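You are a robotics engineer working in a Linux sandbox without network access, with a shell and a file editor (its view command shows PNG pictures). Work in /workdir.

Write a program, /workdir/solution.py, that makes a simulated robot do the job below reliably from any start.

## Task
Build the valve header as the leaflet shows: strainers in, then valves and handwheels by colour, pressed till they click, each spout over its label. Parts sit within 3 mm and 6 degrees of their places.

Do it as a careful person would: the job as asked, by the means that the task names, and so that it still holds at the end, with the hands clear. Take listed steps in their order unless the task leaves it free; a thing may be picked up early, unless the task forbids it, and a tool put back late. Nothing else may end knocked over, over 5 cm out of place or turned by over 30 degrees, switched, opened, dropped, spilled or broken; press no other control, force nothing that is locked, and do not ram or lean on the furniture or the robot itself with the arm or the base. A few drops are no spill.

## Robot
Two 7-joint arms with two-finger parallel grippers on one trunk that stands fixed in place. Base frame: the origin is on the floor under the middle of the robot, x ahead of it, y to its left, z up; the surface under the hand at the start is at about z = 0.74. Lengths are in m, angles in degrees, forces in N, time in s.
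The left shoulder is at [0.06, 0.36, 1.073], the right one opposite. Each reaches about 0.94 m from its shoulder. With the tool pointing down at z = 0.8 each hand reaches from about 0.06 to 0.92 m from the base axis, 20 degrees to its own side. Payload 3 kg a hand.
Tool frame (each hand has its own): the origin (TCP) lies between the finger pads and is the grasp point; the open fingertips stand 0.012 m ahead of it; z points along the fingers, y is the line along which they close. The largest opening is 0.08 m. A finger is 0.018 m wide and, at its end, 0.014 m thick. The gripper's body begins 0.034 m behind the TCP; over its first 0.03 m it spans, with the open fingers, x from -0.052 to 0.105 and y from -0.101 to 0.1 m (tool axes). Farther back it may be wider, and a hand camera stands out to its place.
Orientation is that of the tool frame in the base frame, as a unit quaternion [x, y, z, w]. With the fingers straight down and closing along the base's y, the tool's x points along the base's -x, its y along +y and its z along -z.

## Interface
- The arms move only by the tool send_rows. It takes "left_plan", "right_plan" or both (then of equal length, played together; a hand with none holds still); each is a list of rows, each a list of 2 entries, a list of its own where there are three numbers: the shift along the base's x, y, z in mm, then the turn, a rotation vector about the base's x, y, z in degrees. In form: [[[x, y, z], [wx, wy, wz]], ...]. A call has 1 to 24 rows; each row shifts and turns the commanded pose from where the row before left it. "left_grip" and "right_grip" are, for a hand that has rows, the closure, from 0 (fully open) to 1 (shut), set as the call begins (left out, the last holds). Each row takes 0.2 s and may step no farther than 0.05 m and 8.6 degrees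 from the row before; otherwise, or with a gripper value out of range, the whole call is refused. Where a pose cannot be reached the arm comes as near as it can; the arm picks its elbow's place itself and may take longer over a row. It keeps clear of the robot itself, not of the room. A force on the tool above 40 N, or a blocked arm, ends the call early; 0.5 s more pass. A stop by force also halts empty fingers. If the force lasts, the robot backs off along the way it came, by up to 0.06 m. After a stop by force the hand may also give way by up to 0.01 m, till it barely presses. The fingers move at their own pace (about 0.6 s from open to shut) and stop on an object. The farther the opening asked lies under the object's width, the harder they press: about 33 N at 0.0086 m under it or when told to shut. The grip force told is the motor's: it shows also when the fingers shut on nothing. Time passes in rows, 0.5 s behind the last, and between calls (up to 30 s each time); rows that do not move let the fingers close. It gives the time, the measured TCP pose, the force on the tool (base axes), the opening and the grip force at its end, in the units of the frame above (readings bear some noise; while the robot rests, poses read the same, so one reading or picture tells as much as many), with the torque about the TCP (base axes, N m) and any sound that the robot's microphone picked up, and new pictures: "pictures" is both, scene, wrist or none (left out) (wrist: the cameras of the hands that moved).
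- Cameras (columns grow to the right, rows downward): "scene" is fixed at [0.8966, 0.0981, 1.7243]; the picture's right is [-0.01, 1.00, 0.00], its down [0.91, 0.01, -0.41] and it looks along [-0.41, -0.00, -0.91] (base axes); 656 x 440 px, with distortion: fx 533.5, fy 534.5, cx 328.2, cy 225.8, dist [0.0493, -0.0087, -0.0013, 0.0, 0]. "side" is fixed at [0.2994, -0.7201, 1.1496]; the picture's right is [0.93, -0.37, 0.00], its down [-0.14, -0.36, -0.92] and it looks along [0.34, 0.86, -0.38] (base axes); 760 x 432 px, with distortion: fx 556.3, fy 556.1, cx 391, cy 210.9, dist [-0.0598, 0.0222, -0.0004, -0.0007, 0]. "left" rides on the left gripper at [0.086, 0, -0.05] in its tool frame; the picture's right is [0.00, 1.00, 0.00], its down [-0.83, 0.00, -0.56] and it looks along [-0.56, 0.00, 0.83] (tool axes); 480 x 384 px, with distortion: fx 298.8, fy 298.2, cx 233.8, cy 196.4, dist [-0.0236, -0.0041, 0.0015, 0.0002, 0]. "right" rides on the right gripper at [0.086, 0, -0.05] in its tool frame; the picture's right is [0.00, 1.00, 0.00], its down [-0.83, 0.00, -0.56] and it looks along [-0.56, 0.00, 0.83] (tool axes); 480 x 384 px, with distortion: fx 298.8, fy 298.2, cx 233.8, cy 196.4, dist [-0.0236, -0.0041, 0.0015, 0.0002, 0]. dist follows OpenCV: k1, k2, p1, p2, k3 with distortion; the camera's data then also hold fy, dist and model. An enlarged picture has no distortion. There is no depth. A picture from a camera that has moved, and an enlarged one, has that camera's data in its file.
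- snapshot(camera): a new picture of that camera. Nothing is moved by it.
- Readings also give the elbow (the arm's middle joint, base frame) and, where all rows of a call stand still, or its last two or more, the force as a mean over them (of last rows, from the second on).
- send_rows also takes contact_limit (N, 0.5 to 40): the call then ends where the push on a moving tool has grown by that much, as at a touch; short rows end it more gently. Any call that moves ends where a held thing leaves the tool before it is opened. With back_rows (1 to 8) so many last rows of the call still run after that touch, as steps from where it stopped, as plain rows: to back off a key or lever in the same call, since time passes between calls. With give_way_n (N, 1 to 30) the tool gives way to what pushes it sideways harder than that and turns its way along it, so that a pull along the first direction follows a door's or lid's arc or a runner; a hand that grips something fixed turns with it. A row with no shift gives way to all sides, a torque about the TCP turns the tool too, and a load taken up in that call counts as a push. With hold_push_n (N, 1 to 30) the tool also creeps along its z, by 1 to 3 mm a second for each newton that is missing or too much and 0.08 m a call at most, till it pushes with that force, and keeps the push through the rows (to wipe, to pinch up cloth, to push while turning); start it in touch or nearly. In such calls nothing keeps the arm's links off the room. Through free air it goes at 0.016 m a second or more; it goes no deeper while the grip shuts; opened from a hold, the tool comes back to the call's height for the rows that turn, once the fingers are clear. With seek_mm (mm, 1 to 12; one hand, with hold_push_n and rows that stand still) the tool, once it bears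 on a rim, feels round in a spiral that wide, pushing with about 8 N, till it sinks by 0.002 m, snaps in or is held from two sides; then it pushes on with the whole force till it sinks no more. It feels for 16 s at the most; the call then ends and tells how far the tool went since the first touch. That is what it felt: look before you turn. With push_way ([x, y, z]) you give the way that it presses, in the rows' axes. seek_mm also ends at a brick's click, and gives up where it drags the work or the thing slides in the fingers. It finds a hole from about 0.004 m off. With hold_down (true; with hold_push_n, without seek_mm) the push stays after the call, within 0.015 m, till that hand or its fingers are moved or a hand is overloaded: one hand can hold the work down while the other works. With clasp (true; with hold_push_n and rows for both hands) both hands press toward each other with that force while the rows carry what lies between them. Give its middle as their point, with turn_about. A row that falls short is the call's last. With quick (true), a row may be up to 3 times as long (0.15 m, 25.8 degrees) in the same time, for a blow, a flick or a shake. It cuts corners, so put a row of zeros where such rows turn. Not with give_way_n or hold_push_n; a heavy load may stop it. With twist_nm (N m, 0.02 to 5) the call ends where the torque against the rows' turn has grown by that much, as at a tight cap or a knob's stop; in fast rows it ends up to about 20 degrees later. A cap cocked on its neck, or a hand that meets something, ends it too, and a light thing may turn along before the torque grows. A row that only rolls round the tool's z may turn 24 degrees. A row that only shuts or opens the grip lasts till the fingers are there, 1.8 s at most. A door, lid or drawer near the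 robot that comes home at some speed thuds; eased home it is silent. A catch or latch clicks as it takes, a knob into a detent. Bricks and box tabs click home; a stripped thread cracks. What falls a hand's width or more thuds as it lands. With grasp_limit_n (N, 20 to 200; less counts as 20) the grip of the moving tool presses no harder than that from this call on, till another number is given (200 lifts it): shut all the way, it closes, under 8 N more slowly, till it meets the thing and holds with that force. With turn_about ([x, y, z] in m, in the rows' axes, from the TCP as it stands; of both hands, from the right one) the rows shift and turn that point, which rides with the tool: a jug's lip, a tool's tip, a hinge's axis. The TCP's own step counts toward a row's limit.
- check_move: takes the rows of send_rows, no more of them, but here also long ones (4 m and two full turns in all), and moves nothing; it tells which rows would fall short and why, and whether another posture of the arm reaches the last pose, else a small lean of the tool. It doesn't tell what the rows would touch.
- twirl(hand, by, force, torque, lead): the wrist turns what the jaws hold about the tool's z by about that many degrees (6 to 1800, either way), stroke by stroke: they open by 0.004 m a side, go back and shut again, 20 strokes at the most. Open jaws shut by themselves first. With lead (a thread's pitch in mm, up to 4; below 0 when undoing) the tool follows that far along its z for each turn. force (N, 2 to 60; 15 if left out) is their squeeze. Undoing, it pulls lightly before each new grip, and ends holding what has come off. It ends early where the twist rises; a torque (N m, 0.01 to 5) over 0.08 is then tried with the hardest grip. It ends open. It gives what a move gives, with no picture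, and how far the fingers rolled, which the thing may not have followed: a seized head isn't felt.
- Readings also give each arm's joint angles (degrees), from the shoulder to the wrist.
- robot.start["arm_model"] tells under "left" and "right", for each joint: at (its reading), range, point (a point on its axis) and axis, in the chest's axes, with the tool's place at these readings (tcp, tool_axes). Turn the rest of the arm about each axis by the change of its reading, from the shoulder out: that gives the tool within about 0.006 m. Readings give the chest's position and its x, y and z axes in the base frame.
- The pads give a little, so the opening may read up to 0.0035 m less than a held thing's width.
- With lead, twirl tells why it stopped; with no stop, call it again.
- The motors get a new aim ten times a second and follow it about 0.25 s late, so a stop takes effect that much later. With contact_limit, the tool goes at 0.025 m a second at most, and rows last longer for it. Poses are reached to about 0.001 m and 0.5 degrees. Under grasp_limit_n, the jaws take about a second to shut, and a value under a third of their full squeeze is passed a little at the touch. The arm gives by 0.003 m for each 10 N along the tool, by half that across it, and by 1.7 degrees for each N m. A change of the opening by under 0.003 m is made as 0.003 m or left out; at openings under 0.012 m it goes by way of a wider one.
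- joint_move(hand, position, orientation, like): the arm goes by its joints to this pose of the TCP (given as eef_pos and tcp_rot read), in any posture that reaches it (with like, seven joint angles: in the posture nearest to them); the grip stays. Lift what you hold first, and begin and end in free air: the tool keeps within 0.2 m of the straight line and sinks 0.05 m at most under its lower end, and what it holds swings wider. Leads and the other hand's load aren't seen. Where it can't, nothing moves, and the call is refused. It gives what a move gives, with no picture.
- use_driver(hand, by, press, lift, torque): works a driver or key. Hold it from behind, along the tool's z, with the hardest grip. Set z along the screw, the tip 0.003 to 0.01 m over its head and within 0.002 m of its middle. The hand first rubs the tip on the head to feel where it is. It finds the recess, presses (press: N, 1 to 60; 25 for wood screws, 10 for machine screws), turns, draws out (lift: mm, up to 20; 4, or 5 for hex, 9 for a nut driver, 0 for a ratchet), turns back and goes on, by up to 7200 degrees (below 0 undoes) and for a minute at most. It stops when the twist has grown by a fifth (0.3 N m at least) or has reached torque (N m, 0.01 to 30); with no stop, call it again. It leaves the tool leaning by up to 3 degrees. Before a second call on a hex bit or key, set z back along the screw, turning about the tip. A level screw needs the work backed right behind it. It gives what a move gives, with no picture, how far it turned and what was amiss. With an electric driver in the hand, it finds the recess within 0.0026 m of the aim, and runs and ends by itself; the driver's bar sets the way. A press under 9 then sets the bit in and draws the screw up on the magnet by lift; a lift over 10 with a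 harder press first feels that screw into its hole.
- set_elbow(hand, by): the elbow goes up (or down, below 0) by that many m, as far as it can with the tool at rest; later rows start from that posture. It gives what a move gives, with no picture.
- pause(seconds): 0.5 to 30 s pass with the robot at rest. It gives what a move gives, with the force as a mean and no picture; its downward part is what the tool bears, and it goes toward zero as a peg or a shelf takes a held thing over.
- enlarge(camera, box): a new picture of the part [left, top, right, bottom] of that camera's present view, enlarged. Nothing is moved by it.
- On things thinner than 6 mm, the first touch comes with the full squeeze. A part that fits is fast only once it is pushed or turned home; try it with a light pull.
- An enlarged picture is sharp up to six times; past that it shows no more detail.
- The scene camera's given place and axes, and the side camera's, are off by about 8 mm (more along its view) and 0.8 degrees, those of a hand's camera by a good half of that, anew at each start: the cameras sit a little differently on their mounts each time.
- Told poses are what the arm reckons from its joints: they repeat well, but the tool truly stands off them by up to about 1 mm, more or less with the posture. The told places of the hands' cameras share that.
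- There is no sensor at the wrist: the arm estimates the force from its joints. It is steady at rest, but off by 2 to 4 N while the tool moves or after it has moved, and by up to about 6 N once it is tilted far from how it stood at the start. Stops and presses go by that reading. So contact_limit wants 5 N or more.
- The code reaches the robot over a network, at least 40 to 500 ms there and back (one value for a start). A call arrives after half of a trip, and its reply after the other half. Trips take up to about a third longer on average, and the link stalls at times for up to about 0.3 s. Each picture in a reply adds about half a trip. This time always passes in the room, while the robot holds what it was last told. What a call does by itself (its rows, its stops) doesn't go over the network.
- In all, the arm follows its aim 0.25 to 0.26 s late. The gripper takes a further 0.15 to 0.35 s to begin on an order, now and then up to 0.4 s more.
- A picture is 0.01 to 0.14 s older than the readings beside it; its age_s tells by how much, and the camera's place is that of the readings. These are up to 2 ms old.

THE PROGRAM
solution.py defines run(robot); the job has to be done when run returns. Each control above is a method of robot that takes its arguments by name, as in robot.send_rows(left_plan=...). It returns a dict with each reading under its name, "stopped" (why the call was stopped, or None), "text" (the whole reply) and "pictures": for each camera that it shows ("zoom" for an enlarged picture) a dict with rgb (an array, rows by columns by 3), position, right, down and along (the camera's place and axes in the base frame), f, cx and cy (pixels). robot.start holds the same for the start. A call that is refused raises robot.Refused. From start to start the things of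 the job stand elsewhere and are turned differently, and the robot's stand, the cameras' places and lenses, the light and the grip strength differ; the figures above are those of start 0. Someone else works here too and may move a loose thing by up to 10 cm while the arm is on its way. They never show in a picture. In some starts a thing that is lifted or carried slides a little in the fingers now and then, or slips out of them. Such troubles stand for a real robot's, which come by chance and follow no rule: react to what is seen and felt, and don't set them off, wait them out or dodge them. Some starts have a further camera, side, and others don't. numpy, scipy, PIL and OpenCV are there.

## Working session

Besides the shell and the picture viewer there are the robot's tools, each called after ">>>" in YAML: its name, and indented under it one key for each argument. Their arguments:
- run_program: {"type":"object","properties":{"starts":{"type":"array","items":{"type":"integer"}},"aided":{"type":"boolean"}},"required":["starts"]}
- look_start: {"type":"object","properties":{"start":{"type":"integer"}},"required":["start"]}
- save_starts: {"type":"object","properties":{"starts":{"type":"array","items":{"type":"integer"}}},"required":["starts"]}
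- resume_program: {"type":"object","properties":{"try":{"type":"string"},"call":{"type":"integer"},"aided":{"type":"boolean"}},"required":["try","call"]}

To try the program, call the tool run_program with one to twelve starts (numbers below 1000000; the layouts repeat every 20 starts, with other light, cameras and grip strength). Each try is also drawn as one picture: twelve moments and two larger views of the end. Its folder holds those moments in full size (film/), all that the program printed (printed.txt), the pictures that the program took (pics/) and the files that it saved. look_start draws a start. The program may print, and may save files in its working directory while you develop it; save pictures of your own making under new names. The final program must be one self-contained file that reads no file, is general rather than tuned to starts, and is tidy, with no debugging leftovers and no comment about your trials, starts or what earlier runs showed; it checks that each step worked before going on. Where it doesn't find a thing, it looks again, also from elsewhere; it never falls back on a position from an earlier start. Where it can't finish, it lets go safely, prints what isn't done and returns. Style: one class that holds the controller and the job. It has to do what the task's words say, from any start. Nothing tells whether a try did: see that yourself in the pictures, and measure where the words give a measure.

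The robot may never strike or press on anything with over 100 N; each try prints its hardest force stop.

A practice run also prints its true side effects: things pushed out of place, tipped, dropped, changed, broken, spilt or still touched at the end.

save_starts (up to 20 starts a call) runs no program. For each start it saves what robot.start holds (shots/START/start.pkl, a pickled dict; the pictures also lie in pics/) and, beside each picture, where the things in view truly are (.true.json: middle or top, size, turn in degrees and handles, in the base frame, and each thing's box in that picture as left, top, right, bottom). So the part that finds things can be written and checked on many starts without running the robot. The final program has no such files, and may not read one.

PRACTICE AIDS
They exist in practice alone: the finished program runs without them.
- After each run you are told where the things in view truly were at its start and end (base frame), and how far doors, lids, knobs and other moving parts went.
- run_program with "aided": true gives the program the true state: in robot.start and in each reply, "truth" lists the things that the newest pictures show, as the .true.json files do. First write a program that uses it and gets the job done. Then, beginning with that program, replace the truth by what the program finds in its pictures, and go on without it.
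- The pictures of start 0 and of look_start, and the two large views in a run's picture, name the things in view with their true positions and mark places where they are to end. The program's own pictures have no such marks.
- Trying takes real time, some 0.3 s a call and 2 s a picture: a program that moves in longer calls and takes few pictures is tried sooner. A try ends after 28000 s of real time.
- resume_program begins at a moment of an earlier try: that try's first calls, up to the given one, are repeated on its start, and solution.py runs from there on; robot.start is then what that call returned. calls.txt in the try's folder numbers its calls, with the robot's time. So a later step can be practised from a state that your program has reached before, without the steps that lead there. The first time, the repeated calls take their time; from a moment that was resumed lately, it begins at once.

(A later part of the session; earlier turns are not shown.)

```bash
cd /workdir && ls && cat src/a_vision.py
```

```text
base.py
fit_h.py
geo.py
layouts.txt
meas.py
meas2.py
meas3.py
meas4.py
meas5.py
mont.py
pics
pk.py
runs
shots
solution.py
src
start0
t.py
tmp
tv.py
"""Builds the valve header: strainers into the ports, then valves and handwheels by colour.

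Things are found by matching their outlines to the edges in the hand cameras' pictures.
Lengths are in mm and angles in degrees; a pose is a 4 x 4 matrix in the base frame.
A part's frame has its origin in the middle of its foot and z along its axis; a valve's spout
points along -x. The header's frame lies on the table under the row of ports, with y along
that row and the labels toward -x.
"""
from types import SimpleNamespace

import cv2
import numpy as np
from scipy import ndimage
from scipy.spatial.transform import Rotation

TABLE = 740.0
TRAY_FLOOR = 5.0
PORT_Y = (-120.0, -40.0, 40.0, 120.0)
PORT_TOP = 76.0
LABEL_X, LABEL_Z, LABEL_SIZE = -58.0, 11.2, (30.0, 60.0)
HUES = {"red": (-25, 11, 0.42), "yellow": (41, 68, 0.58),      # from, to, least saturation
        "green": (85, 170, 0.25), "blue": (195, 250, 0.3)}

# Turned shapes. A ring is an edge: radius, height, slopes of the normals of the two faces that
# meet in it, number of samples. A flank is a cylinder's silhouette: radius, from, to, samples.
PROFILES = {
    "strainer": dict(rings=[(6.95, 38, 45, 90, 24), (8.5, 1.9, -45, 0, 18)],
                     flanks=[(8.5, 4, 35, 10)],
                     stripes=[(8.55, z, 0, 0, 12) for z in range(7, 32, 3)]),
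    "valve": dict(rings=[(18.25, 0, -90, 0, 36), (18.25, 14.3, 0, 0, 30), (17.96, 51.7, 0, 41, 36),
                         (10.95, 59.75, 41, 90, 18), (2.8, 71.35, 45, 90, 8)],
                  flanks=[(18.25, 1, 13, 3), (17.82, 16, 37, 6), (17.96, 39, 51, 4), (3.96, 62, 69, 3)]),
    "wheel": dict(rings=[(19.5, 0, -90, 0, 44), (19.5, 14.5, 0, 76, 52)], flanks=[]),
    "spout": dict(rings=[(5.4, 34, 78, 90, 20), (8.0, 34, 30, 90, 14)], flanks=[(9.0, 24, 32, 4)]),
    "port": dict(rings=[(9.07, 74.7, 90, 90, 20), (12.4, 76, 0, 90, 20)], flanks=[(12.4, 54, 73, 4)]),
}
SPOUT_Z = 43.5
PAD = SimpleNamespace(half=8.84, thick=9.53, back=-5.0, front=10.1)


# ---------------------------------------------------------------- geometry

def frame(shift=(0, 0, 0), turn=(0, 0, 0)):
    """Pose (or array of poses) from a shift and a rotation vector."""
    shift, turn = np.broadcast_arrays(np.asarray(shift, float), np.asarray(turn, float))
    pose = np.zeros(shift.shape[:-1] + (4, 4))
    rotation = Rotation.from_rotvec(np.radians(turn.reshape(-1, 3))).as_matrix()
    pose[..., :3, :3] = rotation.reshape(shift.shape[:-1] + (3, 3))
    pose[..., :3, 3] = shift
    pose[..., 3, 3] = 1
    return pose


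def inverse(pose):
    return np.linalg.inv(pose)


def turned(pose, vectors):
    return vectors @ np.swapaxes(pose[..., :3, :3], -1, -2)


def placed(pose, points):
    return turned(pose, points) + pose[..., None, :3, 3]


def turn_of(pose):
    return Rotation.from_matrix(pose[:3, :3]).as_rotvec(degrees=True)


def yaw_of(pose):
    return np.degrees(np.arctan2(-pose[0, 1], pose[1, 1]))


def tilt_of(pose):
    return np.degrees(np.arccos(np.clip(pose[2, 2], -1, 1)))


def wrapped(angle, period=360):
    return (angle + period / 2) % period - period / 2


def raised(pose, height):
    return frame((0, 0, height)) @ pose


def apart(a, b):
    """Distance of two poses, seen from above."""
    return np.linalg.norm(a[:2, 3] - b[:2, 3])


def grid(*axes):
    return np.stack(np.meshgrid(*axes, indexing="ij"), -1).reshape(-1, len(axes))


# ---------------------------------------------------------------- outlines
# An outline is a function of the eye's places (B x 3, in the thing's frame). It gives
# B x N x 8: point, tangent, whether it is seen, and whether it is a dark line, not a step.

def samples(points, tangents, seen, stripe=False):
    out = np.empty(seen.shape + (8,), np.float32)
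    out[..., :3], out[..., 3:6], out[..., 6], out[..., 7] = points, tangents, seen, stripe
    return out


def lathe(name, eye):
    profile = PROFILES[name]
    bearing = np.arctan2(eye[:, 1], eye[:, 0])[:, None]
    distance, height = np.hypot(eye[:, 0], eye[:, 1])[:, None], eye[:, 2:]
    pieces = []
    for key in ("rings", "stripes"):
        for radius, z, below, above, count in profile.get(key, ()):
            angle = (np.arange(count) + 0.5) * 2 * np.pi / count
            ahead = distance * np.cos(angle) - radius
            seen = np.any([ahead * np.cos(s) + (height - z) * np.sin(s) > 0.05 * distance
                           for s in np.radians([below, above])], axis=0)
            c, s = np.cos(bearing + angle), np.sin(bearing + angle)
            pieces.append(samples(np.stack([radius * c, radius * s, np.full_like(c, z)], -1),
                                  np.stack([-s, c, 0 * c], -1), seen, key == "stripes"))
    for radius, low, high, count in profile["flanks"]:
        angle = bearing + np.repeat([-1, 1], count) * np.arccos(radius / np.maximum(distance, radius))
        z = np.broadcast_to(np.tile(np.linspace(low, high, count), 2), angle.shape)
        pieces.append(samples(np.stack([radius * np.cos(angle), radius * np.sin(angle), z], -1),
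                              (0, 0, 1), np.broadcast_to(distance > 2 * radius, angle.shape)))
    return np.concatenate(pieces, 1)


def lathe_at(name, pose, eye):
    out = lathe(name, placed(inverse(pose), eye))
    out[..., :3], out[..., 3:6] = placed(pose, out[..., :3]), turned(pose, out[..., 3:6])
    return out


def segments(ends, count, eye):
    ends = np.asarray(ends, float)
    along = ends[:, 1] - ends[:, 0]
    points = ends[:, None, 0] + along[:, None] * np.linspace(0.1, 0.9, count)[:, None]
    tangents = np.repeat(along / np.linalg.norm(along, axis=1, keepdims=True), count, 0)
    return samples(points.reshape(-1, 3), tangents, np.ones((len(eye), len(tangents)), bool))


def shaded(out, eye, balls):
    """Marks as unseen what lies behind the given balls (x, y, z, radius)."""
    rays = eye[:, None] - out[..., :3]
    rays /= np.linalg.norm(rays, axis=-1, keepdims=True)
    for *centre, radius in balls:
        offset = centre - out[..., :3]
        along = (offset * rays).sum(-1)
        out[..., 6] *= (along < 0) | ((offset ** 2).sum(-1) - along ** 2 > radius ** 2)
    return out


def strainer_outline(eye):
    return lathe("strainer", eye)


def wheel_outline(eye):
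    return lathe("wheel", eye)


def valve_body_outline(eye):
    return lathe("valve", eye)


def valve_outline(eye):
    spout = lathe_at("spout", frame((0, 0, SPOUT_Z), (0, -90, 0)), eye)
    body = shaded(lathe("valve", eye), eye, [(-24, 0, SPOUT_Z, 9.5), (-30, 0, SPOUT_Z, 9.5), (0, 0, 67, 2.5)])
    return np.concatenate([body, shaded(spout, eye, [(0, 0, 25, 18), (0, 0, 43, 18)])], 1)


def header_outline(bare):
    """Outline of the labels and of the ports with the given numbers."""
    corners = np.array([(-1, -1), (1, -1), (1, 1), (-1, 1)]) * LABEL_SIZE / 2
    edges = [[(LABEL_X + x, middle + y, LABEL_Z) for x, y in corners[[k - 1, k]]]
             for middle in PORT_Y for k in range(4)]
    return lambda eye: np.concatenate(
        [segments(edges, 9, eye)] + [lathe_at("port", frame((0, PORT_Y[k], 0)), eye) for k in bare], 1)


def pads_outline(opening):
    """Edges of the finger pads in the tool's frame."""
    edges = []
    for side in (-1, 1):
        inner, outer = side * (opening / 2 + 1.5), side * (opening / 2 + PAD.thick)
        edges += [[(PAD.half, outer, PAD.front), (PAD.half, outer, PAD.back)],
                  [(PAD.half, inner, PAD.front), (PAD.half, outer, PAD.front)],
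                  [(PAD.half, inner, PAD.back), (PAD.half, outer, PAD.back)],
                  [(-PAD.half, inner, PAD.back), (-PAD.half, outer - side, PAD.back)]]
    return lambda eye: segments(edges, 10, eye)


OUTLINES = {"strainer": strainer_outline, "valve": valve_outline, "wheel": wheel_outline}


# ---------------------------------------------------------------- pictures

def told_pose(picture):
    u, _, v = np.linalg.svd(np.array([picture["right"], picture["down"], picture["along"]]).T)
    pose = frame(np.asarray(picture["position"]) * 1000)
    pose[:3, :3] = u @ v
    return pose


def make_view(picture, pose, zoom=1.0):
    """A picture with its lens, its camera's pose and what the searches need of it."""
    rgb = np.asarray(picture["rgb"]).astype(np.float32)
    smooth = cv2.GaussianBlur(rgb, (0, 0), 0.7)
    gx, gy = (cv2.Sobel(smooth, -1, dx, 1 - dx) / 8 for dx in (1, 0))
    tensor = np.dstack([(gx * gx - gy * gy).sum(2), (2 * gx * gy).sum(2), (gx * gx + gy * gy).sum(2)])
    return SimpleNamespace(
        pose=pose, zoom=zoom, image=smooth, tensor=tensor, fields={},
        noise=max(float(np.sqrt(np.percentile(tensor[..., 2], 35))), 1.0),
        free=np.ones(rgb.shape[:2], np.uint8), size=np.array(rgb.shape[1::-1]),
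        focal=np.array([picture["f"], picture.get("fy", picture["f"])]),
        centre=np.array([picture["cx"], picture["cy"]]) - 0.5,
        dist=np.asarray(picture.get("dist", np.zeros(5)), float))


def to_pixels(view, points):
    """Pixels of points given in the camera's frame."""
    depth = np.maximum(points[..., 2], 5)
    x, y = np.clip(points[..., 0] / depth, -1.5, 1.5), np.clip(points[..., 1] / depth, -1.5, 1.5)
    k1, k2, p1, p2, k3 = map(float, view.dist)
    r = x * x + y * y
    gain = 1 + r * (k1 + r * (k2 + r * k3))
    return np.stack([x * gain + 2 * p1 * x * y + p2 * (r + 2 * x * x),
                     y * gain + p1 * (r + 2 * y * y) + 2 * p2 * x * y], -1) * view.focal + view.centre


def project(view, points):
    return to_pixels(view, placed(inverse(view.pose), np.atleast_2d(points)))


def on_level(view, pixels, z):
    """Where the pixels' rays meet the level z."""
    lens = np.array([[view.focal[0], 0, view.centre[0]], [0, view.focal[1], view.centre[1]], [0, 0, 1]])
    flat = cv2.undistortPoints(np.asarray(pixels, float).reshape(-1, 1, 2), lens, view.dist)[:, 0]
    rays = turned(view.pose, np.c_[flat, np.ones(len(flat))])
    return view.pose[:3, 3] + rays * ((z - view.pose[2, 3]) / np.minimum(rays[:, 2], -0.05))[:, None]


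def cover(view, points):
    """Marks the picture as hidden where the hull of these points lies."""
    hull = cv2.convexHull(np.round(project(view, points)).astype(np.int32))
    cv2.fillConvexPoly(view.free, hull, 0)


def pixel_index(view, pixels):
    """Row and column of the pixels, and whether each is in the picture and not hidden."""
    inside = np.all((pixels > 2) & (pixels < view.size - 3), -1)
    column, row = np.moveaxis(np.clip(pixels + 0.5, 0, view.size - 1).astype(np.int32), -1, 0)
    return row, column, inside & (view.free[row, column] > 0)


def colour_masks(rgb):
    hue, saturation, value = np.moveaxis(cv2.cvtColor(rgb.astype(np.float32) / 255, cv2.COLOR_RGB2HSV), -1, 0)
    return {name: ((hue - low) % 360 < high - low) & (saturation > least) & (value > 0.08)
            for name, (low, high, least) in HUES.items()}


def colour_shares(view, points):
    """Share of each colour among those of the points that the picture shows."""
    row, column, shown = pixel_index(view, project(view, points))
    if shown.sum() < 4:
        return dict.fromkeys(HUES, 0.0)
    return {name: mask.mean() for name, mask in colour_masks(view.image[row[shown], column[shown]][None]).items()}


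# ---------------------------------------------------------------- matching outlines to edges

def drawn(view, outline, poses):
    """The outline at each pose: its samples, their pixels and their directions in the picture."""
    in_camera = inverse(view.pose) @ poses
    out = outline(inverse(in_camera)[:, :3, 3])
    in_camera = in_camera.astype(np.float32)
    points = placed(in_camera, out[..., :3])
    pixels = to_pixels(view, points)
    along = to_pixels(view, points + 0.2 * turned(in_camera, out[..., 3:6])) - pixels
    return out, pixels, along / (np.linalg.norm(along, axis=-1, keepdims=True) + 1e-9)


def match(view, outline, poses, blur=1.0, least_shown=0.6):
    """How well the picture's edges run along the outline at each pose: about 0 by chance, 1 at best."""
    if blur not in view.fields:
        tensor = cv2.GaussianBlur(view.tensor, (0, 0), 0.6)
        field = tensor[..., :2] / (tensor[..., 2:] + (2.2 * view.noise) ** 2)
        view.fields[blur] = cv2.GaussianBlur(field, (0, 0), blur)
    scores = []
    for batch in np.array_split(poses, len(poses) // 1500 + 1):
        out, pixels, along = drawn(view, outline, batch)
        row, column, shown = pixel_index(view, pixels)
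        field = view.fields[blur][row, column]
        agree = field[..., 0] * (along[..., 1] ** 2 - along[..., 0] ** 2) - 2 * field[..., 1] * along.prod(-1)
        used = out[..., 6] * shown
        scores.append((agree * used).sum(1) / np.maximum(used.sum(1), least_shown * out[..., 6].sum(1) + 1))
    return np.concatenate(scores)


def nearest_edges(view, outline, pose, span):
    """For the outline's seen points, the edge within span pixels across it: points, edges, normals."""
    out, pixels, along = (a[0] for a in drawn(view, outline, pose[None]))
    keep = (out[:, 6] > 0) & pixel_index(view, pixels)[2]
    out, pixels, along = out[keep], pixels[keep], along[keep]
    if not len(out):
        return np.zeros((0, 3)), np.zeros((0, 2)), np.zeros((0, 2))
    normals = along[:, ::-1] * (-1, 1)
    steps = np.arange(-span - 3, span + 3.01, 0.5)
    across = 0
    for slide in (-1.2, 0, 1.2):
        at = (pixels + slide * along)[:, None] + steps[:, None] * normals[:, None]
        across = across + cv2.remap(view.image, at.astype(np.float32), None, cv2.INTER_CUBIC,
                                    borderMode=cv2.BORDER_REPLICATE) / 3
    step = np.linalg.norm(across[:, 6:-2] - across[:, 2:-6], axis=2) / 2
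    line = (across[:, 8:] + across[:, :-8] - 2 * across[:, 4:-4]).mean(2) / 2
    strength, steps = np.where(out[:, 7:] > 0, line, step), steps[5:-5]
    before, middle, after = strength[:, :-2], strength[:, 1:-1], strength[:, 2:]
    peaks = (middle >= before) & (middle > after) & (middle > 2 * view.noise)
    merit = peaks * np.sqrt(np.abs(middle)) * np.exp(-(steps / span) ** 2)
    best = np.arange(len(out)), merit.argmax(1)
    found = peaks[best]
    offset = steps[best[1]] + 0.25 * (before - after)[best] / np.minimum((before - 2 * middle + after)[best], -1e-6)
    return out[found, :3], (pixels + offset[:, None] * normals)[found], normals[found]


def pull(view, outline, pose, span, nudges):
    """Normal equations for the parameters of nudges, which are poses in the camera's frame:
    the present one, then one for a step of 0.01 in each parameter."""
    points, edges, normals = nearest_edges(view, outline, pose, span * view.zoom ** 0.6)
    errors = ((to_pixels(view, placed(nudges, points)) - edges) * normals).sum(-1) / view.zoom ** 0.6
    slopes = (errors[1:] - errors[0]) / 0.01
    weights = 1 / (1 + (errors[0] / max(span / 3, 0.4)) ** 2) ** 2
    return (slopes * weights) @ slopes.T, (slopes * weights) @ errors[0]


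def nudged(values):
    values = values + np.vstack([np.zeros(6), 0.01 * np.eye(6)])
    return frame(values[:, :3], values[:, 3:])


def refine(views, outline, pose, spread, spans=(4, 3, 3, 2, 2, 1.5, 1.5, 1.5), pivot=(0, 0, 0)):
    """Fits the outline to the edges. spread is how far it may shift along and turn about
    its own axes through the pivot."""
    values, prior = np.zeros(6), 1 / np.square(spread)
    before, after = pose @ frame(pivot), frame(-np.asarray(pivot, float))
    for span in spans:
        poses = before @ nudged(values) @ after
        matrix, vector = np.diag(prior), prior * values
        for view in views:
            a, b = pull(view, outline, poses[0], span, inverse(view.pose) @ poses)
            matrix, vector = matrix + a, vector + b
        values = values - np.linalg.solve(matrix, vector)
    return before @ frame(values[:3], values[3:]) @ after


def mount_error(views, header):
    """Fits one hand camera's true place on its mount to its pictures of the header and of
    its own finger pads. Gives that correction and the header's pose."""
    told = [view.pose for view in views]
    shifts = np.c_[grid(np.arange(-10, 10.1, 0.7), np.arange(-10, 10.1, 0.7), np.arange(-12, 13, 2.0))]
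    first = views[0]
    tools = told[0] @ frame(-shifts) @ inverse(told[0]) @ first.tool
    values = np.zeros(12)
    values[:3] = shifts[match(first, pads_outline(first.opening), tools, 1.5).argmax()]
    prior = 1 / np.square([5, 5, 5, 0.6, 0.6, 0.6, 20, 20, 5, 0.05, 0.05, 5])
    ports = header_outline(range(4))
    for span in (8, 8, 6, 6, 4, 4, 3, 3, 2, 2, 1.5, 1.5, 1.5):
        mounts, headers = nudged(values[:6]), header @ nudged(values[6:])
        matrix, vector = np.diag(prior), prior * values
        for view, pose in zip(views, told):
            view.pose = pose @ mounts[0]
            cameras = inverse(pose @ mounts)
            a, b = pull(view, ports, headers[0], span, np.concatenate([cameras @ headers[0], cameras[0] @ headers[1:]]))
            matrix, vector = matrix + a, vector + b
            a, b = pull(view, pads_outline(view.opening), view.tool, min(span, 3), cameras @ view.tool)
            matrix[:6, :6] += 2 * a
            vector[:6] += 2 * b
        values = values - np.linalg.solve(matrix, vector)
    return frame(values[:3], values[3:6]), header @ frame(values[6:9], values[9:])


# ---------------------------------------------------------------- finding things

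def label_blobs(view, z):
    """Coloured patches of a label's size: colour, middle, yaw."""
    blobs = []
    for colour, mask in colour_masks(view.image).items():
        mask = cv2.morphologyEx(mask.astype(np.uint8), cv2.MORPH_CLOSE, np.ones((3, 3), np.uint8))
        for contour in cv2.findContours(mask, cv2.RETR_EXTERNAL, cv2.CHAIN_APPROX_NONE)[0]:
            if len(contour) < 40:
                continue
            flat = on_level(view, contour[:, 0], z)[:, :2].astype(np.float32)
            middle, (a, b), angle = cv2.minAreaRect(flat)
            if a > b:
                a, b, angle = b, a, angle + 90
            filled = cv2.contourArea(cv2.convexHull(flat)) / max(a * b, 1)
            if abs(a - LABEL_SIZE[0]) < 6 and abs(b - LABEL_SIZE[1]) < 8 and filled > 0.85:
                blobs.append((colour, np.array(middle), wrapped(angle, 180)))
    return blobs


def header_guesses(view, table, order):
    """Poses of the header that the labels in the picture allow; order is their colours, if known."""
    blobs = label_blobs(view, table + LABEL_Z)
    for colour, middle, yaw in blobs:
        for _, other, _ in blobs:
            dx, dy = other - middle
            row = wrapped(np.degrees(np.arctan2(-dx, dy)), 180)
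            if 60 < np.hypot(dx, dy) < 260 and abs(wrapped(row - yaw, 180)) < 6:
                yaw = row
        for slot, y in enumerate(PORT_Y):
            if order is None or order[slot] == colour:
                yield frame((*middle, table), (0, 0, yaw)) @ frame((-LABEL_X, -y, 0))


def label_colours(view, header):
    """The labels' colours, port by port; None where one can't be told."""
    rim = np.array([(x, y, 0) for x, y in grid(np.linspace(-13, 13, 5), np.linspace(-28, 28, 9))
                    if abs(x) > 12 or abs(y) > 27])
    colours = []
    for y in PORT_Y:
        shares = colour_shares(view, placed(header, rim + (LABEL_X, y, LABEL_Z)))
        colours.append(max(shares, key=shares.get) if max(shares.values()) > 0.4 else None)
    return colours


def part_colour(view, kind, pose):
    """A wheel's colour or that of a valve's collar; None where it can't be told."""
    eye = placed(inverse(pose), view.pose[None, :3, 3])
    angle = np.arctan2(eye[0, 1], eye[0, 0]) + np.radians(np.arange(-75, 76, 7.5))
    rings = [(18.3, 3), (18.3, 7), (18.3, 11)] if kind == "valve" else [(19.5, 7), (14, 15.5), (6, 16.5), (-10, 16)]
    points = np.vstack([np.c_[r * np.cos(angle), r * np.sin(angle), np.full_like(angle, z)] for r, z in rings])
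    if kind == "valve":
        out = samples(points, 0, np.ones((1, len(points)), bool))
        points = points[shaded(out, eye, [(-24, 0, SPOUT_Z, 10), (-30, 0, SPOUT_Z, 10)])[0, :, 6] > 0]
    shares = colour_shares(view, placed(pose, points)) if len(points) else dict.fromkeys(HUES, 0.0)
    if kind == "valve":
        shares["yellow"] *= 0.3                    # brass looks much like it
    colour = max(shares, key=shares.get)
    return colour if shares[colour] > (0.15 if kind == "valve" else 0.6) else None


def spout_turned(view, pose):
    """The valve's pose turned about its axis to where the spout is seen."""
    poses = pose @ frame(turn=np.outer(np.arange(0, 360, 3), (0, 0, 1)))
    return poses[match(view, lambda eye: valve_outline(eye)[:, -42:], poses, 1.0).argmax()]


def rib_turned(view, pose):
    """The wheel's pose turned about its axis, by the least angle, to where its eight ribs are seen."""
    angle = np.radians(np.arange(0, 360, 1.0))
    band = [placed(pose, np.c_[r * np.cos(angle), r * np.sin(angle), np.full_like(angle, 14.3)]) for r in (20.0, 20.4)]
    pixels = np.array([project(view, points) for points in band])
    seen = cv2.remap(view.image, pixels.astype(np.float32), None, cv2.INTER_LINEAR).mean(0)
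    bumps = np.linalg.norm(seen - ndimage.median_filter(seen, (25, 1), mode="wrap"), axis=1)
    bumps = np.sqrt(bumps) * pixel_index(view, pixels[0])[2]
    folded = ndimage.gaussian_filter1d(bumps.reshape(8, 45).sum(0), 2, mode="wrap")
    return pose @ frame(turn=(0, 0, wrapped(float(folded.argmax()), 45)))


def fit_standing(views, kind, pose):
    """Fits a part that stands near the pose; gives it as a record with its score."""
    view, spread = views[-1], (6, 6, 3, 0.3, 0.3, 0.01)
    if kind == "valve":
        pose = spout_turned(view, refine(views, valve_body_outline, pose, spread, (4, 3, 2, 2)))
        spread = (3, 3, 3, 0.3, 0.3, 5)
    pose = refine(views, OUTLINES[kind], pose, spread)
    if kind == "wheel":
        pose = rib_turned(view, frame(pose[:3, 3]))
    return SimpleNamespace(kind=kind, pose=frame(pose[:3, 3], (0, 0, yaw_of(pose))),
                           score=match(view, OUTLINES[kind], pose[None], 0.6)[0],
                           colour=None if kind == "strainer" else part_colour(view, kind, pose))


def standing_candidates(view, kind, table, count, near=None, within=np.inf):
    """The places on the table or a tray where a standing part matches best."""
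    middle, stride = {"strainer": (20, 3), "valve": (35, 4), "wheel": (8, 4)}[kind]
    columns, rows = np.arange(0, view.size[0], stride), np.arange(0, view.size[1], stride)
    foot = table + TRAY_FLOOR * 0.6
    poses = frame(on_level(view, grid(columns, rows), foot + middle) - (0, 0, middle))
    wanted = np.linalg.norm(poses[:, :3, 3] - view.pose[:3, 3], axis=1) < 1.5 * view.focal[0]
    if near is not None:
        wanted &= np.linalg.norm(poses[:, :2, 3] - near[:2, 3], axis=1) < within
    scores = np.zeros(len(poses))
    if wanted.any():
        scores[wanted] = match(view, valve_body_outline if kind == "valve" else OUTLINES[kind], poses[wanted], stride / 2.5)
    tops = scores == ndimage.maximum_filter(scores.reshape(len(columns), -1), 5).ravel()
    found = []
    for index in np.argsort(-scores * tops)[:count]:
        if scores[index] > 0.15:
            around = poses[index] @ frame(grid(*[np.arange(-3, 3.1, 0.75)] * 2, [-3, 2]))
            outline = valve_body_outline if kind == "valve" else OUTLINES[kind]
            found.append(fit_standing([view], kind, around[match(view, outline, around, 1.0).argmax()]))
    return found
```

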